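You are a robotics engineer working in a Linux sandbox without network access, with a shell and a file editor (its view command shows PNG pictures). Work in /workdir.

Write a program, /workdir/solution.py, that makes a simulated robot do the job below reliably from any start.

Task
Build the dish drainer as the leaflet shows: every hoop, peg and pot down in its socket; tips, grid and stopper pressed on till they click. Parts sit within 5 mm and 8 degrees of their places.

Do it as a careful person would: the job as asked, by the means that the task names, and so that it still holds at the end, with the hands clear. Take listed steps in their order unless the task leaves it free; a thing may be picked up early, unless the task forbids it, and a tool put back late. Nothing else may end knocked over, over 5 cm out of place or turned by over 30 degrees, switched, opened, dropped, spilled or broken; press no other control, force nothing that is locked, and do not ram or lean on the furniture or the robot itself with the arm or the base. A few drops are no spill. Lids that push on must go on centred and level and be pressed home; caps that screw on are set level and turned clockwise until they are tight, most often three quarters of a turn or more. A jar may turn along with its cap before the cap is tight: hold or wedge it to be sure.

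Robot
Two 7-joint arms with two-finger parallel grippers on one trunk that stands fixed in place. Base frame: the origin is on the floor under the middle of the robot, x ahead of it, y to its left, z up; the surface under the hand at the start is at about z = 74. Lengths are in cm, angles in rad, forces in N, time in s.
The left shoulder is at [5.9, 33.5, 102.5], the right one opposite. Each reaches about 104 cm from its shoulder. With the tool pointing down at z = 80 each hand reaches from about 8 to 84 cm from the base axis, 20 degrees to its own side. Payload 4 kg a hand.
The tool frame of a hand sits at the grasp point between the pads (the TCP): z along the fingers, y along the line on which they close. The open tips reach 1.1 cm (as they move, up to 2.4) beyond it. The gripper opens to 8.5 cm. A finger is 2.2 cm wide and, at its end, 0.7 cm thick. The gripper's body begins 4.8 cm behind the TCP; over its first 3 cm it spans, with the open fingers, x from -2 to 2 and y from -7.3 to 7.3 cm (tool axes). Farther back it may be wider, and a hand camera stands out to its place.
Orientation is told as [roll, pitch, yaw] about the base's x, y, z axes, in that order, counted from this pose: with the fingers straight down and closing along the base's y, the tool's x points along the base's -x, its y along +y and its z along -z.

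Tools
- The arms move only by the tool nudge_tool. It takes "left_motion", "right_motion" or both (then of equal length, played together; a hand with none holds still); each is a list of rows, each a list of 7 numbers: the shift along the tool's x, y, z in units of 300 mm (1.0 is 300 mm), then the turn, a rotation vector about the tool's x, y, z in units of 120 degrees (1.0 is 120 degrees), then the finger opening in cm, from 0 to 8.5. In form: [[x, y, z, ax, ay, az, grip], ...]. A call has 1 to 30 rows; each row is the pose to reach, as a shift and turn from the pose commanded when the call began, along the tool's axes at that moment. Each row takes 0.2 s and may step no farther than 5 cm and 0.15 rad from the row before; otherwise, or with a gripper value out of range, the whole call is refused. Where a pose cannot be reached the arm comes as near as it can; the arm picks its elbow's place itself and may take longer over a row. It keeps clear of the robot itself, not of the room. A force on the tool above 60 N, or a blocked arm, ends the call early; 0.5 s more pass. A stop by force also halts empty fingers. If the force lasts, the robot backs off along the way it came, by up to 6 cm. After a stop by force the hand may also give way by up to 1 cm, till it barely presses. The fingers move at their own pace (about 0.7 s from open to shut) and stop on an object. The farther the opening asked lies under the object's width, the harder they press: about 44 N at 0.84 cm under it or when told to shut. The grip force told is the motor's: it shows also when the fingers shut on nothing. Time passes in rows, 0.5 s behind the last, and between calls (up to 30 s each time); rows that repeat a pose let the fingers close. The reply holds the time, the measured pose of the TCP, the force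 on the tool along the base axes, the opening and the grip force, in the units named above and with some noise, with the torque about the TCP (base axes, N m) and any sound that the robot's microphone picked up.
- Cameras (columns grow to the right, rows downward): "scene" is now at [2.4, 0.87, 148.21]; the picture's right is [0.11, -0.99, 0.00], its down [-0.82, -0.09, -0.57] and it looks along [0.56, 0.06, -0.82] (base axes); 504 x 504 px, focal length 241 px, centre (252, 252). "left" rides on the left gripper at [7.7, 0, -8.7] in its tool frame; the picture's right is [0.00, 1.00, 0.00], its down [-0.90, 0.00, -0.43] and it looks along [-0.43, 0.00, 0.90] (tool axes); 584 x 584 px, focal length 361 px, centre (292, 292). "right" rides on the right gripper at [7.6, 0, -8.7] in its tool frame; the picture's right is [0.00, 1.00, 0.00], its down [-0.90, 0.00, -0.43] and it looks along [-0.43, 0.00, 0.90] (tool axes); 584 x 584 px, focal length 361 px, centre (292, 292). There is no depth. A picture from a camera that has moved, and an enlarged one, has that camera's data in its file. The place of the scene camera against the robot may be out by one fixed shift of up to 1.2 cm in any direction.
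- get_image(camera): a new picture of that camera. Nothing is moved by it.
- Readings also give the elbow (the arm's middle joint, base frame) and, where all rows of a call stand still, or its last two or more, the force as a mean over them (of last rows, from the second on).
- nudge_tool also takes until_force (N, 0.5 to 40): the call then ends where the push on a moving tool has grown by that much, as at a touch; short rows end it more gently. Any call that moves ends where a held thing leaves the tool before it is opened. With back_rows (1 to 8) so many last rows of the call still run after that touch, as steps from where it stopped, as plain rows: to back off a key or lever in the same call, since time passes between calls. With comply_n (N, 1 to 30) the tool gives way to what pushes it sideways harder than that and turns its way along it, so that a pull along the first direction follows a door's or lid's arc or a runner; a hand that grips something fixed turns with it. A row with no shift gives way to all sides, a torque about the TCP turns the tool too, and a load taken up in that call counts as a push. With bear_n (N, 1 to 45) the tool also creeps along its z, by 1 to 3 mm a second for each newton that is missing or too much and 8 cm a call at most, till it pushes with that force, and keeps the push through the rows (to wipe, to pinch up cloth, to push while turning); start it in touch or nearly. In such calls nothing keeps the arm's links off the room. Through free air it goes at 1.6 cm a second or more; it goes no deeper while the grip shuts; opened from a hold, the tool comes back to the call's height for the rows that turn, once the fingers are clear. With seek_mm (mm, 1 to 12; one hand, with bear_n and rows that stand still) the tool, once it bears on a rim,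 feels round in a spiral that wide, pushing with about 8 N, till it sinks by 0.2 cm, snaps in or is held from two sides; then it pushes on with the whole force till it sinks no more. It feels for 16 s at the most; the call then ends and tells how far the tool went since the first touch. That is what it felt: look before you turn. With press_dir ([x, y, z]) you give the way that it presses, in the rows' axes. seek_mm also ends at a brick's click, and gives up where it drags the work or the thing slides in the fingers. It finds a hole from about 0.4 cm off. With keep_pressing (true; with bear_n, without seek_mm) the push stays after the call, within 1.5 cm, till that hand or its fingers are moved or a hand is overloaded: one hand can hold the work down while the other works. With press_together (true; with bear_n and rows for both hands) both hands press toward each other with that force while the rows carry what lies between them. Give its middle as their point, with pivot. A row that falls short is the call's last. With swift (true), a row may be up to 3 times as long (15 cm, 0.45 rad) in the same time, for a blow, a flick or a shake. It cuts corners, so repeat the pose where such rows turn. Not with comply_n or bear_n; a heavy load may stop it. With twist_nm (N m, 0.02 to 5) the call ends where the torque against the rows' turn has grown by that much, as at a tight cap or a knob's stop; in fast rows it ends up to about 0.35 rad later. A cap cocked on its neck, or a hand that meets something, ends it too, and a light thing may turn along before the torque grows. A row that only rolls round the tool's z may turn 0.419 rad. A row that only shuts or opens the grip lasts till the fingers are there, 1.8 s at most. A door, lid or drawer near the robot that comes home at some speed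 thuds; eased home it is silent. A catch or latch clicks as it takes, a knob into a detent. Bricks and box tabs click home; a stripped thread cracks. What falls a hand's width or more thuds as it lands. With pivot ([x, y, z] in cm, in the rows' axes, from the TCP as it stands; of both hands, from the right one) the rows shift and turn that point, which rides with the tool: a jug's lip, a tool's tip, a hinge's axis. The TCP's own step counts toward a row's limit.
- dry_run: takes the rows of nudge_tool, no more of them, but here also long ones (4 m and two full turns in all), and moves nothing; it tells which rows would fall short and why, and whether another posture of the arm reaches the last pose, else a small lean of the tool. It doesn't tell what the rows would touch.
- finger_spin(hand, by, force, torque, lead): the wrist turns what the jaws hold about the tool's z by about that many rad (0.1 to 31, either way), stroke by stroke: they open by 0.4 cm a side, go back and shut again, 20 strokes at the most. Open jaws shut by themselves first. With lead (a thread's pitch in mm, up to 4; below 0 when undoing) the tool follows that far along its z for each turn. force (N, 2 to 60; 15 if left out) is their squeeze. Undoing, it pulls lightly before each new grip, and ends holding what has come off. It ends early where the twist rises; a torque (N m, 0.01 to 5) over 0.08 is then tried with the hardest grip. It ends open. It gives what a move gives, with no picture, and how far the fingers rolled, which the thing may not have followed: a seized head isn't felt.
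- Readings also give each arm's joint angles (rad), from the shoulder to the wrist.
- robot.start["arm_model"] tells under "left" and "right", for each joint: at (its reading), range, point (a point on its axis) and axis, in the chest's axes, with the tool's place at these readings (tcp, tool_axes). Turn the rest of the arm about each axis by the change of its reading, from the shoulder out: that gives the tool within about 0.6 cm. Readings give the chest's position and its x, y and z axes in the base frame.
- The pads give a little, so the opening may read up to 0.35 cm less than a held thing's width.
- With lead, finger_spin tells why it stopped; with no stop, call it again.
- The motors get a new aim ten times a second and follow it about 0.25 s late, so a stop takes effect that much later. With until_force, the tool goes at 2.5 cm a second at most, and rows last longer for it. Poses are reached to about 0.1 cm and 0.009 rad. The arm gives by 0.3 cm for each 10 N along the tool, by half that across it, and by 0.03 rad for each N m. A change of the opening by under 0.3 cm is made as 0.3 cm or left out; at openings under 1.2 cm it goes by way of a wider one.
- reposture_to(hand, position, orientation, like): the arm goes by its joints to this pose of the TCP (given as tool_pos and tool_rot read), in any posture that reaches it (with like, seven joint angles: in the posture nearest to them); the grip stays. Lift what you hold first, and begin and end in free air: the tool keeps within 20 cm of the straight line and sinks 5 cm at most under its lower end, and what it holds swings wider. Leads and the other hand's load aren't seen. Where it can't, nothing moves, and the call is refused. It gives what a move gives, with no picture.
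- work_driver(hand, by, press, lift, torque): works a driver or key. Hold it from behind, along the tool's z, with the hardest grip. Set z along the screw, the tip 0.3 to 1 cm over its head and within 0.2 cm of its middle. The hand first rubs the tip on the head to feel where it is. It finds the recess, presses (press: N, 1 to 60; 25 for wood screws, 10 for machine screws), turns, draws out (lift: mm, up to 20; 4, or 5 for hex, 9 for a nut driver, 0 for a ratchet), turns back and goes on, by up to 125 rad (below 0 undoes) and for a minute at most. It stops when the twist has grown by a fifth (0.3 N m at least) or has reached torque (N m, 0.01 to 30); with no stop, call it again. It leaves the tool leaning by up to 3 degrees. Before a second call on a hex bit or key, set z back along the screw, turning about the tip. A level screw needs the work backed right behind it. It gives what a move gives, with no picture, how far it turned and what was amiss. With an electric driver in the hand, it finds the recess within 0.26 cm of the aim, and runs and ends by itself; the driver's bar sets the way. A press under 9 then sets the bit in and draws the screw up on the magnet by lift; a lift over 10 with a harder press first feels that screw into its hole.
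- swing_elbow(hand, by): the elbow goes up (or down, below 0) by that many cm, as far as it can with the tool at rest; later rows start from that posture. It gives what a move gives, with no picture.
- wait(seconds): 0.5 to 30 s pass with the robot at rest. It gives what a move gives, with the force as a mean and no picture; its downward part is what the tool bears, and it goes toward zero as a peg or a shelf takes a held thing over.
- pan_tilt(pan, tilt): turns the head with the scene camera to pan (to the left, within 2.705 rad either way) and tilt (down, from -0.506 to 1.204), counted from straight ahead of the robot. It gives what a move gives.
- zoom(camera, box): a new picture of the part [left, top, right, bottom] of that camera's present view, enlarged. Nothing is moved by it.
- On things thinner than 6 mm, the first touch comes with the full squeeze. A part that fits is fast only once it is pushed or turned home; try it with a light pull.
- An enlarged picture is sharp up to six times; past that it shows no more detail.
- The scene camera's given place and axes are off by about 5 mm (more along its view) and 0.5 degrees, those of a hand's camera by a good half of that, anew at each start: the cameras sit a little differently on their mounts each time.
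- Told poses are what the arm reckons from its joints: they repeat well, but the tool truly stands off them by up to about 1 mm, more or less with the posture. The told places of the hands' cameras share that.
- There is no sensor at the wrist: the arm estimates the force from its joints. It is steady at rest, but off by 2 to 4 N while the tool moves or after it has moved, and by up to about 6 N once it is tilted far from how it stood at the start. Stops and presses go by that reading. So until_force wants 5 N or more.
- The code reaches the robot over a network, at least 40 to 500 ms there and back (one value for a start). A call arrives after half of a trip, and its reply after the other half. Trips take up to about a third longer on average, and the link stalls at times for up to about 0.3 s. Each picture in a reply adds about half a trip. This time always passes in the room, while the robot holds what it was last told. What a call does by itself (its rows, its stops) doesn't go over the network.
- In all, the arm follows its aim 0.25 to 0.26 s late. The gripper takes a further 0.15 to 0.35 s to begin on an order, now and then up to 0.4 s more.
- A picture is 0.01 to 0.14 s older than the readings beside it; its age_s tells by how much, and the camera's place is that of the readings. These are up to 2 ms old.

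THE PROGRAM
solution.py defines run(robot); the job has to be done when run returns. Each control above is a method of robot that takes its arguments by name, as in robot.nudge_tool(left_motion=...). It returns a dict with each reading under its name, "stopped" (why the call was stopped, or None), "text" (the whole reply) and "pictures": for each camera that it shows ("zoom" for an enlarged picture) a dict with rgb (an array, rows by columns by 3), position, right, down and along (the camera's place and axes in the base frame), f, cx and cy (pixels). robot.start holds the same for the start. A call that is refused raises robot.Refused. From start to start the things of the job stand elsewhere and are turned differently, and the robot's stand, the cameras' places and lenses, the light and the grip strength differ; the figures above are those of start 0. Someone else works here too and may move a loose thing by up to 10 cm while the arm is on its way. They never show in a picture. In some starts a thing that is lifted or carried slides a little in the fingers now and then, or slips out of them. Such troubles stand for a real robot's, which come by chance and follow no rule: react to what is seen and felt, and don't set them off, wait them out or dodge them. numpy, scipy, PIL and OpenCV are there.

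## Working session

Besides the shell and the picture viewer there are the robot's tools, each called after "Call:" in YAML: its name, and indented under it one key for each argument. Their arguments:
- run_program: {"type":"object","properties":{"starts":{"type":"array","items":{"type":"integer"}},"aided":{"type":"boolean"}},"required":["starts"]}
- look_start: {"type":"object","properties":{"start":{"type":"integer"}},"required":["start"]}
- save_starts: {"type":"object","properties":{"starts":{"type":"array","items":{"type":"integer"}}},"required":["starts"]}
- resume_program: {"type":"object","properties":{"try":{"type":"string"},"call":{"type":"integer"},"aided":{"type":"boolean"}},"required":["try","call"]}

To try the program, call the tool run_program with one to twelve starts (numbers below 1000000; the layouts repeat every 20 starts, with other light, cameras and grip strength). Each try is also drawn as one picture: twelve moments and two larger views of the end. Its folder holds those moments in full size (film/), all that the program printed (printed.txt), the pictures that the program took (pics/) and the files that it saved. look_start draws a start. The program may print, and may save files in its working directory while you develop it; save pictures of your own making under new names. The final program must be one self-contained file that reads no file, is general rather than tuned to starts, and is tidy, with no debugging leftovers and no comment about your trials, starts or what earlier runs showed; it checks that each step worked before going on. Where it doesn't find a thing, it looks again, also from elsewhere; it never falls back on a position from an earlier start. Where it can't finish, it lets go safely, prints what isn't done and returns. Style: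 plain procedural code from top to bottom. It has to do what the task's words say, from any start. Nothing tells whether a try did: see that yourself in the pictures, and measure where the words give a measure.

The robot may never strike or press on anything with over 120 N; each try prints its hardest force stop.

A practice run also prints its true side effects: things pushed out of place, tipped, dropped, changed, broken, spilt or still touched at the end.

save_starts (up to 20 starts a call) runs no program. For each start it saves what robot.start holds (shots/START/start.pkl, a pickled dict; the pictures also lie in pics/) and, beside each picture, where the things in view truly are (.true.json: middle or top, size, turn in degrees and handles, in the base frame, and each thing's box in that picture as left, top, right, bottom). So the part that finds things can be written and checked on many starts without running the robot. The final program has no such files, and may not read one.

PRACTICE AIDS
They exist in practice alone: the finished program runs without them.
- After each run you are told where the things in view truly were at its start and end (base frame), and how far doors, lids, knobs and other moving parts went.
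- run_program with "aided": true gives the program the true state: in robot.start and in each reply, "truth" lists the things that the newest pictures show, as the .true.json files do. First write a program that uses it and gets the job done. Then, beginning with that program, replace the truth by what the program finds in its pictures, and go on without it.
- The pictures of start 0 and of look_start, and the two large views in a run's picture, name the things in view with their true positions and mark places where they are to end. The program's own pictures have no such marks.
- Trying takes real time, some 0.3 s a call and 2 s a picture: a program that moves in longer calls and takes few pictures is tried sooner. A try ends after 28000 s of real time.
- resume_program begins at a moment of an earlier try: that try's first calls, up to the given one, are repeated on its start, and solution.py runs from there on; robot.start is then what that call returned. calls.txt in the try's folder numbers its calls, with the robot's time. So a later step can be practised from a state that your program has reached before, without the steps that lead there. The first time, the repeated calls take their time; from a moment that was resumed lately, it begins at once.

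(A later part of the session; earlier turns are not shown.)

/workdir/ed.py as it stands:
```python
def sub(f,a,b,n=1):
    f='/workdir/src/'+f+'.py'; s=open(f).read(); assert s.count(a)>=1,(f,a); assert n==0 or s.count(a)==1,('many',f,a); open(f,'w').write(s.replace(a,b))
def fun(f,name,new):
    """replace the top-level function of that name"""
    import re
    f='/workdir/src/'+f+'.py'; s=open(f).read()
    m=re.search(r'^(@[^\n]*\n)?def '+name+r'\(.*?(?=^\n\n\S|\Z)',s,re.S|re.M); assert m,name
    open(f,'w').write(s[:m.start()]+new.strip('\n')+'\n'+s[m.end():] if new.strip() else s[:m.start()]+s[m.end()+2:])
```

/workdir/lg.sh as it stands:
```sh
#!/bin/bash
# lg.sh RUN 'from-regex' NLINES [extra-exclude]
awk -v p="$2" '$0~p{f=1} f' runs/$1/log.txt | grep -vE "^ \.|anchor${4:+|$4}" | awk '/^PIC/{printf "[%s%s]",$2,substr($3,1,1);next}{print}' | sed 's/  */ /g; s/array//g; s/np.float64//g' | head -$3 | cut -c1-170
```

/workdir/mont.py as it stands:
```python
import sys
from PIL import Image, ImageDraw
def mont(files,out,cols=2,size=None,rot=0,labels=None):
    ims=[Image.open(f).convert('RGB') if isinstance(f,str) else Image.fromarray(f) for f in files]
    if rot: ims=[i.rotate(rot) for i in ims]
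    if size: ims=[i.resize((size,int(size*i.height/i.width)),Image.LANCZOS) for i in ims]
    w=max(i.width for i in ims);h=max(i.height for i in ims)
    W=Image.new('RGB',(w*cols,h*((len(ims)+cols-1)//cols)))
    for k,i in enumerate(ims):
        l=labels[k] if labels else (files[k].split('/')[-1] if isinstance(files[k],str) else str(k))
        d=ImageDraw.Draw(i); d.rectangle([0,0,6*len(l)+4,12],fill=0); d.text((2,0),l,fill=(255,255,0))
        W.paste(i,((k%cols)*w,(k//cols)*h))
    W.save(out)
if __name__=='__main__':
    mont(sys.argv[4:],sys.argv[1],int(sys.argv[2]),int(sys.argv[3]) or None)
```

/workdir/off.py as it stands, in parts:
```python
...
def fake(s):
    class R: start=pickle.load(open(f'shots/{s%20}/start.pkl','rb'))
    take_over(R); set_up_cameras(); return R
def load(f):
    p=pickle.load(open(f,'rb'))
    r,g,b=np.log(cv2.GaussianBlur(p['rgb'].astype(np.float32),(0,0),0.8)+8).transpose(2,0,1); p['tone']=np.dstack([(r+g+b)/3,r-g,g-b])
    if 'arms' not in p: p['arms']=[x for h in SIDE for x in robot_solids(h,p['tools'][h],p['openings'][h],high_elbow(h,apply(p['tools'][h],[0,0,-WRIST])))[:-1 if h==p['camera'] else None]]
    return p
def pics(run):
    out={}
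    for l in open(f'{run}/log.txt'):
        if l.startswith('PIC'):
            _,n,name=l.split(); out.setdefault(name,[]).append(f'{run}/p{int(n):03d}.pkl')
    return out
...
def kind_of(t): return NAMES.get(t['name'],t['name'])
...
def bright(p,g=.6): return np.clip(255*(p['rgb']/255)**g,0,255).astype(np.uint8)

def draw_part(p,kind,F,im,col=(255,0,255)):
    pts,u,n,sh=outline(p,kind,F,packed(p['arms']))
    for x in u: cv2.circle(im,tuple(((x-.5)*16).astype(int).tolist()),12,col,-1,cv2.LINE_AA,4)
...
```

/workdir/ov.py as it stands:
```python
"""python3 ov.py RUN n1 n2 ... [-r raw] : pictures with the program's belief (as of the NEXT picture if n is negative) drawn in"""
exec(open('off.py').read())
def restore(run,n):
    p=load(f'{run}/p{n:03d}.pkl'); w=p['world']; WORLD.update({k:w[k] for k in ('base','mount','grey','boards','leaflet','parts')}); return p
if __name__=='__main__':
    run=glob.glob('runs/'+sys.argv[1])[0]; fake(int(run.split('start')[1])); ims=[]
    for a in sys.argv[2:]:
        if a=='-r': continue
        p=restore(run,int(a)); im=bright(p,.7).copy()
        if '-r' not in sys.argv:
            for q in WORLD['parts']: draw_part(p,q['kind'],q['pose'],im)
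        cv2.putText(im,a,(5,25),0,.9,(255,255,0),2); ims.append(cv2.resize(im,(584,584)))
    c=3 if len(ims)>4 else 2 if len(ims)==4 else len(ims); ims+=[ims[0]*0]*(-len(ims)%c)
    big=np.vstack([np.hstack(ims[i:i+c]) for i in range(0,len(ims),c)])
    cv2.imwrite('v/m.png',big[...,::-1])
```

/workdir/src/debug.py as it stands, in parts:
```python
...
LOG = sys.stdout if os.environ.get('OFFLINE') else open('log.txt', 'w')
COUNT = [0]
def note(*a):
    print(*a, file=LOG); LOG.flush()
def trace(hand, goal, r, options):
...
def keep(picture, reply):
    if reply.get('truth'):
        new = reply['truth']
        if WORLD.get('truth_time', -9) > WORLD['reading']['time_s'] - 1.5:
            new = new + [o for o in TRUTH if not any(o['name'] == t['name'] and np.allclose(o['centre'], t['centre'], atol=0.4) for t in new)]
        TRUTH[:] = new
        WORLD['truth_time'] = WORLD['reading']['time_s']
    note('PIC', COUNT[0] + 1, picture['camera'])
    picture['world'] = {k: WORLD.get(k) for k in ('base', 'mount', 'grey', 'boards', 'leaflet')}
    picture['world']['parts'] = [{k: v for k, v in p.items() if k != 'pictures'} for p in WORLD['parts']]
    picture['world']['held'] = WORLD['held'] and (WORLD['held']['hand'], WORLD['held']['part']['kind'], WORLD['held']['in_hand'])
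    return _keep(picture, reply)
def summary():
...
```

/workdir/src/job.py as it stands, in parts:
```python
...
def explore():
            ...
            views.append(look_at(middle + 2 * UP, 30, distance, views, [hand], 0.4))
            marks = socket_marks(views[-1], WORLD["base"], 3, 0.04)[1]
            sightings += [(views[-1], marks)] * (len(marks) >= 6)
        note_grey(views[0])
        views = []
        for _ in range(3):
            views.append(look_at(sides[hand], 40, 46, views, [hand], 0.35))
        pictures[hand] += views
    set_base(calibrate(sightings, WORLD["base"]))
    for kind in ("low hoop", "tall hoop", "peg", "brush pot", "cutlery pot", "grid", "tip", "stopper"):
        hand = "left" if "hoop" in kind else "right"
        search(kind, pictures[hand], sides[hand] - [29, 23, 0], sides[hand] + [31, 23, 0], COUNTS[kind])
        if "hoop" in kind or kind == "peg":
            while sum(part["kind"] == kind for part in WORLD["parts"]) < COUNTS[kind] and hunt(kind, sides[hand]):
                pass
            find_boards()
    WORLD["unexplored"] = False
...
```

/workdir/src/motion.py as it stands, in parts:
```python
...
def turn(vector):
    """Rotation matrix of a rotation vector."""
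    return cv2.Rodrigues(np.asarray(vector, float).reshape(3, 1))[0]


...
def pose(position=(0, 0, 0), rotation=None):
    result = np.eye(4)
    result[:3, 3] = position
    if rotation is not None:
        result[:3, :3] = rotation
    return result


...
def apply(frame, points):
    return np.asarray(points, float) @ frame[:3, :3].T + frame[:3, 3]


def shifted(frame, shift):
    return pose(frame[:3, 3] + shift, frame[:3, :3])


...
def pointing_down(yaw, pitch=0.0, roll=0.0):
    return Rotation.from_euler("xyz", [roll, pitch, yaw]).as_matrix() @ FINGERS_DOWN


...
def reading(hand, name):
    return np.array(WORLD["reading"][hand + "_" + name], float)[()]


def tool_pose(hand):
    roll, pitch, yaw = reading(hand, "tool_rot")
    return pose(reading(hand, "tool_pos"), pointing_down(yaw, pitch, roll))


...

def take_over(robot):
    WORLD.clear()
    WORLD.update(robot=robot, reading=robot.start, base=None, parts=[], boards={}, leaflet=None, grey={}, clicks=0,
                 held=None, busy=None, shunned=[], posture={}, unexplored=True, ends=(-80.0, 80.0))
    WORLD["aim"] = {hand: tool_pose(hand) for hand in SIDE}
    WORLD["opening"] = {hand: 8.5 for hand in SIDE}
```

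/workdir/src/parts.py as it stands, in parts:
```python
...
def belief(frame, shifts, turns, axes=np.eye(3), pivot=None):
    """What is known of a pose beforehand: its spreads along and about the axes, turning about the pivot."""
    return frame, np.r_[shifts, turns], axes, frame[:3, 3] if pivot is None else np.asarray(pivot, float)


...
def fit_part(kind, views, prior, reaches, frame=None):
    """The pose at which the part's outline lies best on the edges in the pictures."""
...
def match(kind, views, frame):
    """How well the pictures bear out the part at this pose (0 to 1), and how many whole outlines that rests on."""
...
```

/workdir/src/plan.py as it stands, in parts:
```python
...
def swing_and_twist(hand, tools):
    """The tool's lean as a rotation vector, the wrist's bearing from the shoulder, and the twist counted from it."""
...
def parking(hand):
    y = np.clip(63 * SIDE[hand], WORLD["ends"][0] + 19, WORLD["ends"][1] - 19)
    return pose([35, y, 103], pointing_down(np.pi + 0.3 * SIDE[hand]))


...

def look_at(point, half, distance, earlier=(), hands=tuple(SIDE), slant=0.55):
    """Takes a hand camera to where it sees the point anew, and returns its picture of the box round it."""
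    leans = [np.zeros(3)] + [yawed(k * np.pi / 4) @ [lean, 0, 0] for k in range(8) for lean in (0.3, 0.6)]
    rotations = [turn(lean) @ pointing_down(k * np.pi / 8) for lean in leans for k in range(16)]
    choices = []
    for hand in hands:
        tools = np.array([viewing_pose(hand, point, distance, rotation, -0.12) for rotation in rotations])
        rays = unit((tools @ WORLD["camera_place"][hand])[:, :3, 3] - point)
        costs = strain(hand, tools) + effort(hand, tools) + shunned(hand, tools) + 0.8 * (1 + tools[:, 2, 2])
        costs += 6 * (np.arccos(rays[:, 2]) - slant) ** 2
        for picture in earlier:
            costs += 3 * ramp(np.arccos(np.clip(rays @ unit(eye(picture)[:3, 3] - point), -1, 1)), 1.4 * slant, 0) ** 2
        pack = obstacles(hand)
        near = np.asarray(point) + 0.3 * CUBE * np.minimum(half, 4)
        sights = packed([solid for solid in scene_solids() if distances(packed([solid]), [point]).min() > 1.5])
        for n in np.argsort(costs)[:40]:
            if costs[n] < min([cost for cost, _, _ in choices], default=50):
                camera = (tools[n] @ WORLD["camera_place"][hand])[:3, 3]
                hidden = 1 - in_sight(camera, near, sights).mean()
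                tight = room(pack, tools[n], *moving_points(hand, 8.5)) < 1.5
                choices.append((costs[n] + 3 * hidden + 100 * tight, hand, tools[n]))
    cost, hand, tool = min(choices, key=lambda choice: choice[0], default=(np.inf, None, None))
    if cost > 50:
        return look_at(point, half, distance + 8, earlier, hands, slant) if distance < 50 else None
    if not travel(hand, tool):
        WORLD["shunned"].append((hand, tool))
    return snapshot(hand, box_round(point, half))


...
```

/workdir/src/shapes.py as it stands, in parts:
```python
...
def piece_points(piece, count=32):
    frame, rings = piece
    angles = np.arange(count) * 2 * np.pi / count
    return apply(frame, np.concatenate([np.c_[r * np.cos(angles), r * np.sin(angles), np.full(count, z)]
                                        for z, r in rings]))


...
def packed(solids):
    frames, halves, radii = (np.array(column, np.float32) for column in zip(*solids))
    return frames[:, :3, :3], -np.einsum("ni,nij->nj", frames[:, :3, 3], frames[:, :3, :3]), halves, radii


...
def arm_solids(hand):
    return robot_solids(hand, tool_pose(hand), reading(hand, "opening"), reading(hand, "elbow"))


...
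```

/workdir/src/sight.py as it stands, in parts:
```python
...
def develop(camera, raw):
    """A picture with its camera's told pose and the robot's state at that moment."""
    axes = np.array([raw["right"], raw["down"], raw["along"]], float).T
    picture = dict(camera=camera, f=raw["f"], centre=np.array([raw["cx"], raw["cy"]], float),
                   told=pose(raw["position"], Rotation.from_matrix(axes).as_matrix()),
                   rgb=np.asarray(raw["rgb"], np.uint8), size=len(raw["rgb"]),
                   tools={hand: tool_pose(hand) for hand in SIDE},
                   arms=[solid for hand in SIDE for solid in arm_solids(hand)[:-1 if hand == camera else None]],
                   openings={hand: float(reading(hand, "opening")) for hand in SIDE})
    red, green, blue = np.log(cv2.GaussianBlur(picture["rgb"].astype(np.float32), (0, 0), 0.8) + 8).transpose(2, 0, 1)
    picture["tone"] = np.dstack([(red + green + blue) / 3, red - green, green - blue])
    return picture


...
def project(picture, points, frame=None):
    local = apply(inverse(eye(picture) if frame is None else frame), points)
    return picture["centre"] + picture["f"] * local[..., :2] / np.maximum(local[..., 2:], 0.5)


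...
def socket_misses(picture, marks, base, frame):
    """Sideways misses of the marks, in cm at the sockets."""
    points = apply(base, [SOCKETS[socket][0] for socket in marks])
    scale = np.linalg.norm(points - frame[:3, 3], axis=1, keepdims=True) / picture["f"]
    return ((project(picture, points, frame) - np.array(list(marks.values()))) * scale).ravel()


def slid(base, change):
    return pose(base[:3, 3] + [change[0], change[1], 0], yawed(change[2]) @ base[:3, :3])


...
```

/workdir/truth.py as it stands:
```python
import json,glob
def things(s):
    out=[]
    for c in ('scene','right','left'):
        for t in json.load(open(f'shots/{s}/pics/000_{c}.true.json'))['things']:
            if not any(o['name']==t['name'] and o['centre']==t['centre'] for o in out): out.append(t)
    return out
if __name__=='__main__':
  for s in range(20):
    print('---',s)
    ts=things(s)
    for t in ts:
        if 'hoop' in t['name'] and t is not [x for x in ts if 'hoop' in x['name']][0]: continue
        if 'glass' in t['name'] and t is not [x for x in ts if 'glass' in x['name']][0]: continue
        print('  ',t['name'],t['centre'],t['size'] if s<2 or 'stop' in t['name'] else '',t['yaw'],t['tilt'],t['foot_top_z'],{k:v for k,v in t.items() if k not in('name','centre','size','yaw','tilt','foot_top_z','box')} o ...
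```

```bash
cd /workdir; ./lg.sh 014_start14 "^== ..tip., 1" 22 "fit|PIC" | cut -c1-170; grep -h "anchor\|calibration" runs/014_start14/log.txt | sed -n '1p;2,40p' | awk 'NR==1||NR%4==0' | cut -c1-260
```

```text
== ('tip', 1) 0 434.5
examined tip [28.18 -7.57 75.75] 0 0.92 T [-0.22 0.23 0.05] tilt 0/0
way ('right', False, 1.9, 'lean', ([0., 0.]), 'to', 0)
before grasp tip [-0.04 0.11 0.01] 0.93 1.0 T [-0.26 0.34 0.06] tilt 1/0
 carrier ((0.7980649527593785), (1.3203062046736505)) T [-0.03 0.04 -0. ] tilt 0/0
 held tip 0.69 [-0.01 -0.05 0.06] [ 0. -0. -0.] T [-0.4 0.22 0.01] tilt 0/1
 held tip 0.79 [ 0.1 -0.03 -0.22] [ 0. -0.25 0. ] T [-0.09 0.07 0.26] tilt 14/1
 correction [-0.72 0.34 -0.35] 0.249
 carrier ((0.8261639134835096), (1.0024906600249066)) T [-0.05 0.06 0. ] tilt 0/0
 held tip 0.93 [ 0.01 -0.04 -0.06] [-0. 0.01 -0. ] T [-0.11 0.19 0.34] tilt 0/14
 held tip 0.92 [-0.09 -0.04 0.21] [-0. 0.17 -0. ] T [-0.28 0.25 0.05] tilt 10/14
 correction [-0.01 0. -0.05] 0.006
 inserted tip left 1.23
 carrier ((0.7586974561413149), (0.9974710221285563)) T [-0.04 0.05 0. ] tilt 0/0
 held tip 0.94 [ 0.01 -0.03 -0.06] [-0. 0.01 -0. ] T [-0.12 0.2 0.34] tilt 1/13
 held tip 0.94 [-0.08 -0.03 0.17] [-0. 0.15 -0. ] T [-0.27 0.26 0.08] tilt 9/13
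 correction [ 0.02 -0.06 -0.06] 0.007
 inserted tip left 1.25
 carrier ((0.8021762716025264), (0.9969331425066449)) T [-0.04 0.04 0. ] tilt 0/0
 held tip 0.94 [ 0.01 -0.02 -0.01] [-0. 0. -0.] T [-0.13 0.22 0.34] tilt 1/13
 held tip 0.94 [-0.08 -0.01 0.28] [-0. 0.18 -0. ] T [-0.3 0.29 0.02] tilt 11/13
 correction [-0.01 -0.05 -0.01] 0.005
calibration 0.29290332222163007 {'left': array([-0.04, -0.23,  0.03, -2.08,  1.01, -3.08]), 'right': array([-0.15,  0.08,  0.15,  0.16,  2.37, -1.3 ]), 'scene': array([ 1.33,  0.33, -0.72,  4.65, -6.83,  8.02])} 0.26265432371361197
  anchor 0.48 13 0.49 8 [-0.02  0.08] [43.91 12.96]
  anchor 0.45 11 0.4 7 [0.02 0.09] [43.92 12.96]
  anchor 0.42 9 0.35 4 [0.02 0.04] [43.91 12.96]
  anchor 0.3 2 0.38 1 [-0.07 -0.03] [43.9  12.96]
  anchor 0.32 3 0.31 1 [-0.1  -0.08] [43.9  12.96]
  anchor 0.12 0 0.08 0 [0. 0.] [43.9  12.96]
  anchor 0.1 0 0.13 1 [0. 0.] [43.9  12.96]
  anchor 0.13 0 0.24 1 [ 0.31 -0.11] [43.9  12.96]
  anchor 0.09 0 0.1 0 [0. 0.] [43.9  12.96]
  anchor 0.09 0 0.11 0 [0. 0.] [43.9  12.96]
```

```bash
cd /workdir; cat > t17.py <<'EOF'
exec(open('ov.py').read().split("if __name__")[0])
ims=[]
for s,n in ((14,95),(14,97),(14,96),(18,88),(18,97),(1,82)):
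    run=f'runs/014_start{s}'; fake(s); p=restore(run,n); im=bright(p).copy()
    for t in p['truth']:
        k=kind_of(t)
        if k in ('tip','peg') and t['tilt']<8: draw_part(p,k,pose(np.array(t['centre'])-[0,0,HEIGHT[k]/2]),im)
    for c,i,o in SOCKETS.values():
        for x in project(p,apply(WORLD['base'],piece_points((pose(c),[(0,o)]),24))): cv2.circle(im,tuple(((np.clip(x,-9e3,9e3)-.5)*16).astype(int).tolist()),12,(0,255,0),-1,cv2.LINE_AA,4)
    ims.append(cv2.resize(im,(510,510),interpolation=cv2.INTER_AREA))
cv2.imwrite('v/m.png',np.vstack([np.hstack(ims[:3]),np.hstack(ims[3:])])[...,::-1])
EOF
OMP_NUM_THREADS=1 python3 t17.py; grep -B3 -A3 "PIC 97 " runs/014_start14/log.txt | cut -c1-220
```

```text
 . 450.8 r [28.1  -7.49 80.78] e [-0.   -0.05  0.09] [-3. -0.  2.] F [0.9, 0.3, -0.3] op 2.09 q [ 0.73  0.49 -0.17  2.18  0.21  0.48 -1.54]   ['hardest press of base, trunk or arm so far: 70 N']
 . 453.8 r [36.19 17.97 89.72] e [ 0.03 -0.11  0.1 ] [ 1. -3. -2.] F [2.7, 1.5, 0.3] op 2.09 q [ 0.93  0.8  -0.21  1.15  0.16  1.2  -1.52]   ['hardest press of base, trunk or arm so far: 70 N']
PIC 96 scene
PIC 97 right
  anchor 0.12 0 0.08 0 [0. 0.] [43.9  12.96]
  carrier (np.float64(0.7980649527593785), np.float64(1.3203062046736505)) T [-0.03  0.04 -0.  ] tilt 0/0
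  held tip 0.69 [-0.01 -0.05  0.06] [ 0. -0. -0.] T [-0.4   0.22  0.01] tilt 0/1
```

View /workdir/v/m.png

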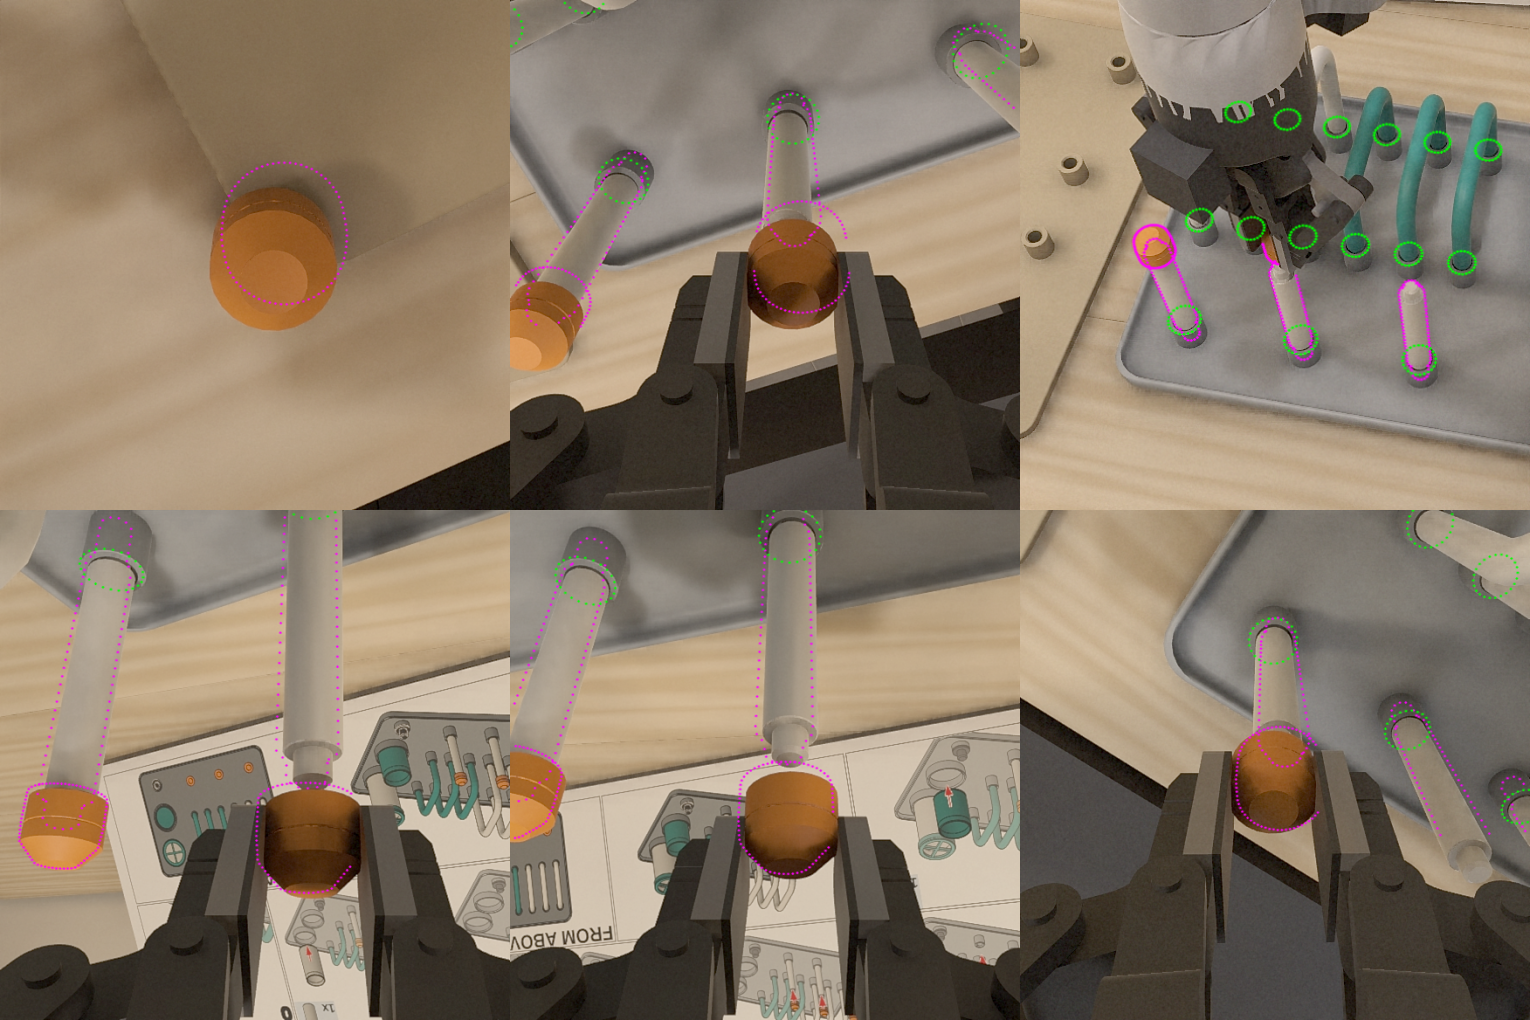

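```bash
cd /workdir; cat > t18.py <<'EOF'
import glob,re,numpy as np
np.set_printoptions(suppress=True,precision=2,linewidth=200)
for d in sorted(glob.glob('runs/01[0-4]_*')):
    L=open(d+'/log.txt').read().split('\n'); first=False; out=[]; n=0
    for i,l in enumerate(L):
        if l.startswith('before grasp'): first=True
        if l.startswith('way'): way=re.sub(r'\s+','',l[l.find('array(')+6:l.find(']')+1])
        if l.startswith('  held') and first:
            first=False; n+=1
            def P(l):
                v=re.findall(r'\[([^\]]*)\]',l); return l[7:l.index('[')],[np.array(x.split(),float) for x in v]
            (a,va),(b,vb)=P(l),P(L[i+1])
            sa,sb=float(a.split()[-1]),float(b.split()[-1])
            if np.linalg.norm(va[0])>.2 or sb>sa or sa<.65: out.append(f'   {a} {va[0]} | {sb} {vb[0]} rot {vb[1][1]} T {vb[2] if len(vb)>2 else ""} {way}')
    print(d[5:],n); print('\n'.join(out[:7]))
EOF
python3 t18.py
```

```text
010_start4 0

011_start8 0

012_start0 0

012_start1 0

012_start2 0

012_start8 0

013_start8 16
   stopper 0.32  [ 0.02 -0.01  0.02] | 0.27 [-0.14  0.01 -0.64] rot -0.03 T  [0.,0.]
   tall hoop 0.89  [-0.18 -0.03  0.1 ] | 0.87 [-0.21 -0.03  0.19] rot -0.01 T [-0.09  0.03 -0.16] [0.,0.]
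   low hoop 0.87  [-0.05  0.02  0.21] | 0.84 [-0.2   0.01  0.48] rot -0.01 T [-0.2   0.03 -0.27] [0.,0.]
   brush pot 0.94  [ 0.23 -0.05  0.03] | 0.89 [ 0.25 -0.04  0.03] rot 0.0 T [-0.09  0.08 -0.04] [0.,0.]
014_start0 12
   grid 0.4  [-0.04 -0.02 -0.05] | 0.7 [ 0.15 -0.08 -0.48] rot 0.1 T [-0.07  0.04  0.05] [20.,20.]
   brush pot 0.79  [ 0.17  0.03 -0.44] | 0.81 [ 0.09  0.01 -0.6 ] rot -0.04 T [-0.04  0.06 -0.02] [0.,0.]
014_start1 16
   stopper 0.66  [-0.02 -0.03  0.12] | 0.69 [ 0.06 -0.03  0.28] rot 0.07 T  [0.,0.]
   cutlery pot 0.9  [ 0.21 -0.08  0.01] | 0.85 [ 0.22 -0.08  0.02] rot 0.0 T [-0.1   0.06 -0.04] [0.,0.]
014_start14 17
   tip 0.69  [-0.01 -0.05  0.06] | 0.79 [ 0.1  -0.03 -0.22] rot -0.25 T [-0.09  0.07  0.26] [0.,0.]
   cutlery pot 0.78  [0.14 0.01 0.04] | 0.79 [ 0.15  0.03 -0.01] rot -0.01 T [ 0.   -0.    0.04] [13.,0.]
014_start17 16
   stopper 0.55  [-0.1  -0.01 -0.04] | 0.64 [ 0.03  0.03 -0.24] rot 0.08 T  [0.,0.]
   low hoop 0.65  [-0.07 -0.13 -0.22] | 0.77 [ 0.02 -0.09 -0.36] rot 0.08 T [ 0.04  0.01 -0.06] [60.,30.]
   tip 0.96  [-0.21 -0.01 -0.14] | 0.92 [-0.23 -0.01 -0.2 ] rot 0.04 T [ 0.1  -0.15 -0.09] [0.,0.]
   tip 0.97  [-0.19 -0.01  0.23] | 0.92 [-0.27 -0.01  0.42] rot 0.05 T [ 0.07 -0.28 -0.07] [0.,1.]
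014_start18 16
   stopper 0.76  [ 0.15 -0.03  0.06] | 0.81 [ 0.39 -0.04 -0.05] rot 0.13 T  [20.,20.]
   cutlery pot 0.93  [ 0.31 -0.    0.1 ] | 0.9 [0.35 0.   0.12] rot 0.0 T [-0.04  0.06 -0.01] [10.,10.]
014_start2 15
   cutlery pot 0.84  [-0.08  0.16  0.13] | 0.84 [-0.05  0.15  0.17] rot 0.01 T [-0.05  0.13 -0.07] [20.,20.]
014_start3 15
   stopper 0.58  [-0.06  0.02  0.06] | 0.65 [-0.13  0.01  0.3 ] rot 0.06 T  [0.,0.]
   tall hoop 0.8  [-0.05 -0.01  0.25] | 0.86 [0.03 0.01 0.53] rot -0.03 T [ 0.01 -0.04 -0.03] [30.,30.]
   low hoop 0.8  [0.11 0.01 0.27] | 0.78 [0.1 0.  0.4] rot 0.0 T [ 0.11  0.12 -0.09] [0.,0.]
014_start5 14
   tall hoop 0.66  [ 0.02 -0.08  0.03] | 0.83 [-0.01 -0.07  0.67] rot 0.01 T [ 0.14 -0.18 -0.05] [0.,0.]
   cutlery pot 0.67  [ 0.41  0.08 -0.29] | 0.75 [ 0.39  0.04 -0.61] rot 0.01 T [ 0.08 -0.02 -0.05] [10.,10.]
   brush pot 0.7  [ 0.29  0.11 -0.43] | 0.74 [ 0.23  0.08 -0.63] rot -0.03 T [ 0.05 -0.05 -0.09] [0.,0.]
014_start6 14
   stopper 0.6  [-0.07 -0.   -0.04] | 0.61 [ 0.3   0.   -0.36] rot 0.1 T  [0.,0.]
014_start9 16
   tall hoop 0.69  [-0.02  0.05  0.06] | 0.81 [-0.03  0.09  0.66] rot 0.0 T [ 0.03 -0.01  0.02] [0.,0.]
   low hoop 0.83  [ 0.05 -0.01  0.23] | 0.88 [ 0.19 -0.01  0.6 ] rot 0.02 T [-0.07 -0.03 -0.05] [20.,20.]
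```

```bash
cd /workdir; python3 - <<'EOF'
import re
for run,kind,pat in (('014_start5','tall hoop','0.67]'),('014_start9','tall hoop','0.66]'),('014_start9','low hoop','0.6 ]'),('014_start3','tall hoop','0.53]')):
    L=open(f'runs/{run}/log.txt').read().split('\n')
    i=next(i for i,l in enumerate(L) if l.startswith('  held '+kind) and pat in l.split('T')[0])
    j=max(k for k in range(i) if L[k].startswith('before grasp'))
    print(run,[l for l in L[:j] if l.startswith('==')][-1]); 
    for l in L[j:i+1]:
        if not l.startswith('PIC'): print(re.sub(r'\s+',' ',re.sub(r"q \[.*?\]|\['hardest.*",'',l))[:150])
EOF
grep -h -B4 "^LOST" runs/01[34]*/log.txt | sed 's/q \[[^]]*\]//; s/\[.hardest.*//' | tr -s ' ' | cut -c1-170
```

```text
014_start5 == ('tall hoop', 2) 0 361.1
before grasp tall hoop [ 0.04 0.04 -0. ] 0.92 0.98 T [ 0.17 0.03 -0.08] tilt 0/0
 . 365.7 l [51.27 49.43 89.47] e [ 0.1 -0.01 -0.04] [ 0. 2. -5.] F [1.0, -0.1, -0.3] op 2.17 
 . 367.6 l [51.2 49.49 87.22] e [0.03 0.05 0.01] [ 0. 0. -5.] F [1.2, 0.5, 0.1] op 2.17 {'until_force': 9} 
 . 369.0 l [51.2 49.49 87.22] e [0.02 0.04 0.01] [0. 0. 5.] F [1.3, 0.8, 0.3] op 1.21 
 . 370.5 l [51.2 49.49 90.28] e [0.02 0.03 0.07] [0. 0. 4.] F [1.1, 0.1, -1.1] op 1.21 
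 . 374.5 l [66.56 15.39 90.22] e [-0.01 0.03 -0.01] [-2. -2. -0.] F [0.3, 0.5, -0.7] op 1.21 
 anchor 0.41 12 0.38 6 [ 0. -0.12] [61.86 9.02]
 held tall hoop 0.66 [ 0.02 -0.08 0.03] [ 0. 0.01 -0.01] T [ 0.17 -0.2 0.59] tilt 0/0
 held tall hoop 0.83 [-0.01 -0.07 0.67] [0. 0.01 0. ] T [ 0.14 -0.18 -0.05] tilt 0/0
014_start9 == ('tall hoop', 2) 0 171.4
before grasp tall hoop [-0.05 -0.02 0. ] 0.95 0.98 T [ 0.05 0.09 -0.08] tilt 0/0
 . 177.5 l [30.19 52.79 89.58] e [ 0.05 -0.1 0.07] [ 3. 4. -3.] F [-1.7, 0.0, 1.1] op 2.15 
 . 179.6 l [30.19 52.88 87.2 ] e [ 0.05 -0.01 -0.01] [ 3. 4. -3.] F [-1.2, -0.9, 0.2] op 2.15 {'until_force': 9} 
 . 181.4 l [30.19 52.87 87.22] e [ 0.03 -0.02 0.01] [ 2. 3. -2.] F [-1.3, -0.8, 0.3] op 1.2 
 . 183.0 l [30.2 52.84 90.3 ] e [ 0.04 -0.04 0.09] [ 2. 2. -2.] F [-0.4, 0.1, -1.6] op 1.2 
 . 187.0 l [46.57 21.44 90.25] e [ 0. -0.07 0.04] [-3. -0. 1.] F [0.0, -0.7, -1.2] op 1.2 
 anchor 0.42 9 0.39 7 [ 0.01 -0.01] [42.61 14.67]
 held tall hoop 0.69 [-0.02 0.05 0.06] [-0.01 0.01 -0. ] T [ 0.03 -0. 0.61] tilt 1/1
 held tall hoop 0.81 [-0.03 0.09 0.66] [-0.01 0. 0. ] T [ 0.03 -0.01 0.02] tilt 1/1
014_start9 == ('low hoop', 2) 0 244.6
before grasp low hoop [-0.11 -0.05 -0. ] 0.95 0.92 T [-0.05 0.07 -0.03] tilt 0/0
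 . 252.0 l [31.4 37.93 86.44] e [0.04 0.03 0.01] [-1. 2. 1.] F [0.0, -0.7, 0.1] op 2.15 
 . 254.2 l [31.35 37.92 83.78] e [-0.01 0.02 -0.03] [-1. 2. 1.] F [-0.4, -0.9, 1.0] op 2.15 {'until_force': 9} 
 . 255.9 l [31.36 37.93 83.8 ] e [ 0. 0.02 -0. ] [-0. -0. -0.] F [-0.5, -0.8, 1.3] op 1.2 
 . 257.5 l [31.41 37.95 86.82] e [0.05 0.04 0.02] [-0. -0. -0.] F [-1.5, -1.3, -2.5] op 1.2 
 . 261.3 l [47.19 11.02 86.69] e [ 0.02 0.01 -0.11] [-2. 2. 1.] F [-0.9, -0.7, 0.2] op 1.2 
 anchor 0.37 6 0.42 4 [-0.03 -0.05] [42.62 14.65]
 held low hoop 0.83 [ 0.05 -0.01 0.23] [0. 0. 0.01] T [-0.02 -0.04 0.34] tilt 0/1
 held low hoop 0.88 [ 0.19 -0.01 0.6 ] [-0. 0.02 0. ] T [-0.07 -0.03 -0.05] tilt 1/1
014_start3 == ('tall hoop', 0) 1 111.9
before grasp tall hoop [-0.02 0.04 -0. ] 0.8 0.93 T [-0.02 0.12 -0.06] tilt 0/0
 . 305.7 l [41.4 31.39 89.78] e [-0.05 0.02 0.03] [-1. 2. -2.] F [-0.2, 0.8, -1.7] op 2.2 
 . 307.7 l [41.41 31.37 87.03] e [-0.04 -0. 0.01] [-1. 2. -2.] F [0.2, -1.3, -0.5] op 2.2 {'until_force': 9} 
 . 309.2 l [41.41 31.37 87.04] e [-0.03 -0. 0.02] [-1. 1. -1.] F [0.0, -1.3, -0.1] op 1.2 
 . 310.6 l [41.43 31.4 90.03] e [-0. 0.03 0.01] [-0. 0. -1.] F [0.5, 1.1, -1.7] op 1.2 
 . 315.6 l [61.64 -3.13 90.04] e [-0.01 -0.03 0.01] [ 0. -4. 4.] F [2.8, 0.1, -1.5] op 1.2 
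 anchor 0.47 13 0.5 8 [0.06 0.02] [48.36 1.81]
 held tall hoop 0.8 [-0.05 -0.01 0.25] [-0. -0.02 0. ] T [ 0. -0.02 0.25] tilt 1/2
 held tall hoop 0.86 [0.03 0.01 0.53] [-0. -0.03 0. ] T [ 0.01 -0.04 -0.03] tilt 2/2
 . 833.4 r [ 73.52 -33.71 77.7 ] e [-0.04 -0.01 0.02] [-2. 5. 1.] F [-0.7, -0.9, -0.3] op 6.36 {'until_force': 9} 
 . 835.5 r [ 73.61 -33.69 77.76] e [0.06 0.01 0.08] [-2. 1. 0.] F [-1.4, -0.8, -0.4] op 5.29 
 . 836.9 r [ 73.56 -33.68 80.73] e [-0.01 0.02 0.03] [-4. -0. 2.] F [-0.3, -0.3, -0.6] op 5.29 
 . 841.2 r [ 57.22 -39.66 85.74] e [3.77 1.28 1.89] [-91. 327. -20.] F [0.0, 1.5, -1.7] op 2.48 row 19 (right hand): the held thing left the tool; the commanded 
LOST cutlery pot [ 57. -38.95 83.31]
--
 . 151.9 l [55.95 35.76 84.58] e [ 0.04 -0.04 0.04] [ 4. 4. -0.] F [-0.5, 0.5, -0.2] op 2.17 {'until_force': 9} 
 . 153.3 l [55.95 35.77 84.6 ] e [ 0.03 -0.02 0.05] [ 3. 3. -0.] F [-0.6, 0.7, 0.1] op 1.21 
 . 154.6 l [55.98 35.84 87.61] e [0.05 0.05 0.05] [ 2. 0. -0.] F [-2.0, -1.0, -1.7] op 1.21 
 . 156.1 l [55.87 34.76 97.64] e [ 1.91 31.22 10.03] [ 5. -5. 102.] F [0.2, -0.5, 0.1] op 0.0 row 4 (left hand): the held thing left the tool; the commanded p 
LOST low hoop [55.9 34.79 91.92]
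--
 . 216.9 l [40.31 55.52 78.49] e [ 0.01 0.03 -0.04] [-3. 3. 3.] F [-1.1, -1.4, 1.5] op 2.17 
 . 218.4 l [40.31 55.5 76.98] e [0.01 0.01 0.01] [-3. 3. 3.] F [-1.0, -1.7, 1.2] op 2.17 {'until_force': 9} 
 . 220.0 l [40.32 55.5 76.99] e [0.02 0.01 0.02] [-1. 0. 2.] F [-1.4, -1.9, 1.9] op 1.21 
 . 221.2 l [40.35 55.51 79.96] e [ 0.04 0.02 -0.02] [-1. 0. 2.] F [-0.2, 0.4, -0.1] op 0.0 row 4 (left hand): the held thing left the tool; the commanded p 
LOST low hoop [44.13 57.94 77.62]
--
 . 104.4 l [41.94 38.89 86.96] e [-0.02 0.03 -0.06] [2. 3. 4.] F [-0.2, 1.5, 0.6] op 2.16 {'until_force': 9} 
 . 105.9 l [41.95 38.89 86.96] e [-0. 0.02 -0.04] [ 1. 2. -8.] F [-0.8, 1.2, 0.1] op 1.2 
 . 107.3 l [41.92 38.87 90.01] e [-0.03 -0. 0.02] [ 1. 1. -4.] F [-0.4, 0.5, -1.5] op 1.2 
 . 111.9 l [ 60.54 -0.87 102.52] e [-1.11 2.23 12.56] [ 27. -17. -80.] F [1.5, 0.2, -0.8] op 0.0 row 20 (left hand): the held thing left the tool; the commanded ['heard: 
LOST tall hoop [60.5 -1.46 96.08]
--
 . 810.7 r [ 54.9 -52.37 77.39] e [-0.09 -0. -0.04] [3. 2. 0.] F [1.3, -0.4, 3.0] op 3.07 {'until_force': 9} 
 . 812.1 r [ 54.9 -52.37 77.4 ] e [-0.07 -0. -0.02] [3. 2. 0.] F [1.4, -0.4, 2.8] op 2.11 
 . 813.6 r [ 54.94 -52.42 80.43] e [-0.01 -0.05 0.02] [3. 1. 2.] F [-0.3, -1.3, -0.6] op 2.11 
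 . 815.3 r [ 53.24 -55.64 80.13] e [3.92 7.53 0.48] [-129. 648. -942.] F [0.2, 0.1, 0.8] op 0.0 row 5 (right hand): the held thing left the tool; the commanded 
LOST tip [ 53.25 -55.14 77.81]
--
 . 1345.5 r [ 55.76 -37.47 78.15] e [-0.03 -0.03 -0.02] [3. 2. 2.] F [-0.5, 0.2, 1.3] op 7.04 
 . 1347.2 r [ 55.81 -37.48 76.53] e [ 0.02 -0.04 0.1 ] [4. 3. 2.] F [-0.7, 0.1, 4.3] op 7.04 {'until_force': 9} 
 . 1349.3 r [ 55.98 -37.4 77. ] e [0.18 0.05 0.55] [-13. -9. 3.] F [-0.7, 0.2, 11.0] op 5.8 
 . 1350.6 r [ 55.8 -37.52 78.88] e [-0.04 -0.08 -0.71] [-3. 2. -2.] F [-0.3, 0.9, 1.0] op 1.15 row 4 (right hand): the held thing left the tool; the commanded 
LOST grid [ 56.09 -37.42 77.02]
```

```bash
cd /workdir; cat > t19.py <<'EOF'
exec(open('ov.py').read().split("if __name__")[0])
s=int(sys.argv[1]); run=f'runs/014_start{s}'; fake(s); cam=sys.argv[2]
mount=restore(run,25)['world']['mount']
for f in pics(run)[cam][:int(sys.argv[3])]:
    n=int(f[-7:-4]); p=restore(run,n); WORLD['mount']=mount; WORLD['grey']=load(f'{run}/p025.pkl')['world']['grey']; out=[]
    E=eye(p); tool=p['tools'][cam]
    for t in p['truth'] or []:
        k=kind_of(t)
        if k in ('tip','brush pot','grid') and t['tilt']<2:
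            F=pose(np.array(t['centre'])-[0,0,HEIGHT[k]/2]); v=[(p,packed(p['arms']))]
            G=fit_part(k,v,belief(F,[.6,.6,.01],[.002]*3),(.8,.5,.3,.2)); sc,w=match(k,v,G)
            if sc>.75 and w>.5: out.append((G-F)[:3,3].tolist()+[np.linalg.norm(E[:3,3]-t['centre'])])
    if out:
        e=np.median(out,0); print(n,'d%.0f'%e[3],'world',e[:2],'tool',(tool[:3,:3].T@e[:3])[:2],'yaw %.1f lean %.1f'%(np.arctan2(-tool[1,0],-tool[0,0]),np.arccos(-tool[2,2])),tool[:3,3].round(),len(out))
EOF
OMP_NUM_THREADS=1 python3 t19.py 14 right 70 | tr -s ' '
```

```text
14 d44 world [-0.28 0.01] tool [-0.19 -0.2 ] yaw -2.5 lean 0.6 [ 47. 0. 102.] 1
16 d47 world [ 0.1 -0.02] tool [-0.08 0.06] yaw -0.8 lean 0.3 [ 40. 8. 105.] 2
17 d46 world [-0.05 0.01] tool [ 0.03 -0.04] yaw -1.2 lean 0.0 [ 41. -13. 111.] 2
18 d49 world [-0.35 0.18] tool [-0.26 -0.29] yaw -2.8 lean 0.3 [ 50. -27. 110.] 2
19 d46 world [-0.32 0.08] tool [-0.17 -0.28] yaw -2.4 lean 0.0 [ 48. -14. 111.] 2
86 d29 world [ 0.01 -0.1 ] tool [-0.1 -0.03] yaw -1.2 lean 0.3 [ 55. -43. 92.] 1
87 d28 world [-0.32 0.09] tool [-0.25 -0.19] yaw -2.7 lean 0.3 [ 57. -51. 92.] 1
88 d22 world [-0.29 0.12] tool [-0.23 -0.21] yaw -2.8 lean 0.2 [ 49. -50. 87.] 1
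90 d13 world [-0.1 -0.01] tool [ 0.01 -0.1 ] yaw -1.4 lean 0.2 [36. 25. 90.] 1
92 d18 world [-0.06 -0.02] tool [-0.01 -0.06] yaw -1.4 lean 0.2 [36. 25. 93.] 1
93 d27 world [-0.22 0.02] tool [-0.06 -0.2 ] yaw -1.9 lean 0.3 [34. -7. 92.] 1
94 d27 world [-0.21 0.44] tool [-0.44 -0.16] yaw 2.4 lean 0.3 [ 33. -12. 92.] 1
95 d22 world [-0.27 0.34] tool [-0.4 -0.18] yaw 2.7 lean 0.0 [28. -8. 88.] 1
97 d13 world [-0.33 0.34] tool [-0.43 -0.19] yaw 2.8 lean 0.0 [36. 18. 90.] 1
```

```bash
cd /workdir
cat > e2.py <<'EOF'
from ed import *
# ---- per-arm offset
sub('motion','''    return pose(reading(hand, "tool_pos"), pointing_down(yaw, pitch, roll))''','''    return pose(reading(hand, "tool_pos") + WORLD["offset"][hand], pointing_down(yaw, pitch, roll))''')
fun('motion','take_over','''
def take_over(robot):
    WORLD.clear()
    WORLD.update(robot=robot, reading=robot.start, base=None, parts=[], boards={}, leaflet=None, grey={}, clicks=0,
                 held=None, busy=None, shunned=[], ghosts=[], unexplored=True, ends=(-80.0, 80.0))
    WORLD["offset"] = {camera: np.zeros(3) for camera in ("scene", *SIDE)}
    WORLD["aim"] = {hand: tool_pose(hand) for hand in SIDE}
    WORLD["opening"] = {hand: 8.5 for hand in SIDE}
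    WORLD["posture"] = {hand: reading(hand, "joint angles").tolist() for hand in SIDE}
''')
sub('sight','''told=pose(raw["position"], Rotation.from_matrix(axes).as_matrix()),''','''told=pose(raw["position"] + WORLD["offset"][camera], Rotation.from_matrix(axes).as_matrix()),''')
sub('sight','''                   tools={hand: tool_pose(hand) for hand in SIDE},
                   arms=[solid for hand in SIDE for solid in arm_solids(hand)[:-1 if hand == camera else None]],
                   openings={hand: float(reading(hand, "opening")) for hand in SIDE})''','''                   arms=[solid for hand in SIDE for solid in arm_solids(hand)[:-1 if hand == camera else None]])''')
sub('debug','''    note('PIC', COUNT[0] + 1, picture['camera'])
''','''    note('PIC', COUNT[0] + 1, picture['camera'])
    picture['tools'] = {hand: tool_pose(hand) for hand in SIDE}
    if WORLD['reading']['time_s'] > CAP and not WORLD.get('capped'):
        WORLD['capped'] = True; note('CAPPED'); summary(); raise SystemExit
''')
sub('debug',"('base', 'mount', 'grey', 'boards', 'leaflet')}","('base', 'mount', 'grey', 'boards', 'leaflet', 'offset', 'ends')}")
sub('debug',"COUNT = [0]\n","COUNT = [0]\nCAP = 1700\n")
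fun('sight','calibrate','''
def calibrate(sightings):
    """Fits the cameras' mounts, the arms' offsets and the base's pose to the sockets seen from several poses."""
    cameras = ["scene", *SIDE]

    def unpack(values):
        return slid(WORLD["base"], values[:3]), values[3:30].reshape(3, 9), values[30:].reshape(-1, 3)

    def misses(values):
        base, errors, sags = unpack(values)
        spreads = np.repeat([[0.8, 0.01, 0.8], [0.35, 0.005, 0.12], [0.35, 0.005, 0.12]], 3, axis=1)
        result = [sags.ravel() / 0.06, (errors / spreads).ravel()]
        for (picture, marks), sag in zip(sightings, sags):
            error = errors[cameras.index(picture["camera"])]
            frame = shifted(picture["told"] @ pose(error[:3], turn(error[3:6])), error[6:] + sag)
            result.append(socket_misses(picture, marks, base, frame) / 0.025)
        return np.concatenate(result)

    start = least_squares(misses, np.zeros(30 + 3 * len(sightings)), x_scale="jac").x
    fit = least_squares(misses, start, loss="soft_l1", x_scale="jac")
    WORLD["base"], errors, sags = unpack(fit.x)
    for camera, error in zip(cameras, errors):
        WORLD["mount"][camera], WORLD["offset"][camera] = pose(error[:3], turn(error[3:6])), error[6:]
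    WORLD["aim"] = {hand: shifted(aim, WORLD["offset"][hand]) for hand, aim in WORLD["aim"].items()}
    note("calibration", len(sightings), np.median(np.abs(fit.fun)).round(2), {c: (m * [1, 1, 1, 1000, 1000, 1000, 1, 1, 1]).round(2).tolist() for c, m in zip(cameras, errors)}, np.abs(sags).max().round(2))
''')
sub('plan','''def look_at(point, half, distance, earlier=(), hands=tuple(SIDE), slant=0.55):''','''def look_at(point, half, distance, earlier=(), hands=tuple(SIDE), slant=0.55, twist=None):''')
sub('plan','''        for picture in earlier:
''','''        if twist is not None:
            costs += 4 * (swing_and_twist(hand, tools)[2] - twist) ** 2
        for picture in earlier:
''')
sub('plan','''distance + 8, earlier, hands, slant) if''','''distance + 8, earlier, hands, slant, twist) if''')
EOF
python3 e2.py; grep -n "told" src/*.py | cut -c1-160; OMP_NUM_THREADS=1 python3 - <<'EOF'
exec(open('/workdir/off.py').read())
for s in (0,2,5,9,14):
    R=fake(s); print({h:(swing_and_twist(h,tool_pose(h))[2].round(2),swing_and_twist(h,parking(h))[2].round(2)) for h in SIDE},WORLD['posture'])
EOF
```

```text
src/job.py:16:    WORLD["scene_pose"] = picture["told"]
src/job.py:203:    Returns them with the hand's true offset from its told place, or None if the base is not where it was."""
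src/job.py:215:        close["told"], close["arms"] = shifted(close["told"], offset), placed(pose(offset), close["arms"])
src/sight.py:6:    """A picture with its camera's told pose and the robot's state at that moment."""
src/sight.py:9:                   told=pose(raw["position"] + WORLD["offset"][camera], Rotation.from_matrix(axes).as_matrix()),
src/sight.py:18:    return picture["told"] @ WORLD["mount"][picture["camera"]]
src/sight.py:55:        told = WORLD["scene_pose"] if camera == "scene" else tool_pose(camera) @ WORLD["camera_place"][camera]
src/sight.py:57:        pixels = np.clip(project(view, points, told @ WORLD["mount"][camera]), 0, size)
src/sight.py:82:    WORLD["camera_place"] = {hand: inverse(tool_pose(hand)) @ pictures[hand]["told"] for hand in SIDE}
src/sight.py:83:    WORLD["scene_pose"] = pictures["scene"]["told"]
src/sight.py:197:            frame = shifted(picture["told"] @ pose(error[:3], turn(error[3:6])), error[6:] + sag)
{'left': (np.float64(-2.61), np.float64(-0.16)), 'right': (np.float64(2.31), np.float64(0.16))} {'left': [-0.126, 0.363, -0.496, 1.436, 0.173, 1.386, 2.768], 'right': [0.199, 0.361, -0.475, 1.347, 0.162, 1.47, 2.48]}
{'left': (np.float64(-2.44), np.float64(-0.16)), 'right': (np.float64(2.66), np.float64(0.16))} {'left': [-0.044, 0.239, -0.546, 1.56, 0.126, 1.377, 2.627], 'right': [-0.579, 0.574, -1.257, 1.508, 0.546, 1.456, 2.45]}
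{'left': (np.float64(-2.56), np.float64(-0.16)), 'right': (np.float64(2.48), np.float64(0.16))} {'left': [-0.255, 0.517, -0.864, 1.429, 0.393, 1.374, 2.522], 'right': [-0.073, 0.571, -0.721, 1.393, 0.375, 1.316, 2.482]}
{'left': (np.float64(-2.75), np.float64(-0.16)), 'right': (np.float64(2.39), np.float64(0.16))} {'left': [-0.744, 0.48, -1.257, 1.574, 0.459, 1.422, 2.594], 'right': [-0.115, 0.326, -0.782, 1.419, 0.23, 1.489, 2.482]}
{'left': (np.float64(-2.63), np.float64(-0.16)), 'right': (np.float64(2.57), np.float64(0.16))} {'left': [-0.101, 0.339, -0.415, 1.487, 0.14, 1.344, 2.817], 'right': [-0.333, 0.581, -0.986, 1.504, 0.49, 1.321, 2.443]}
```

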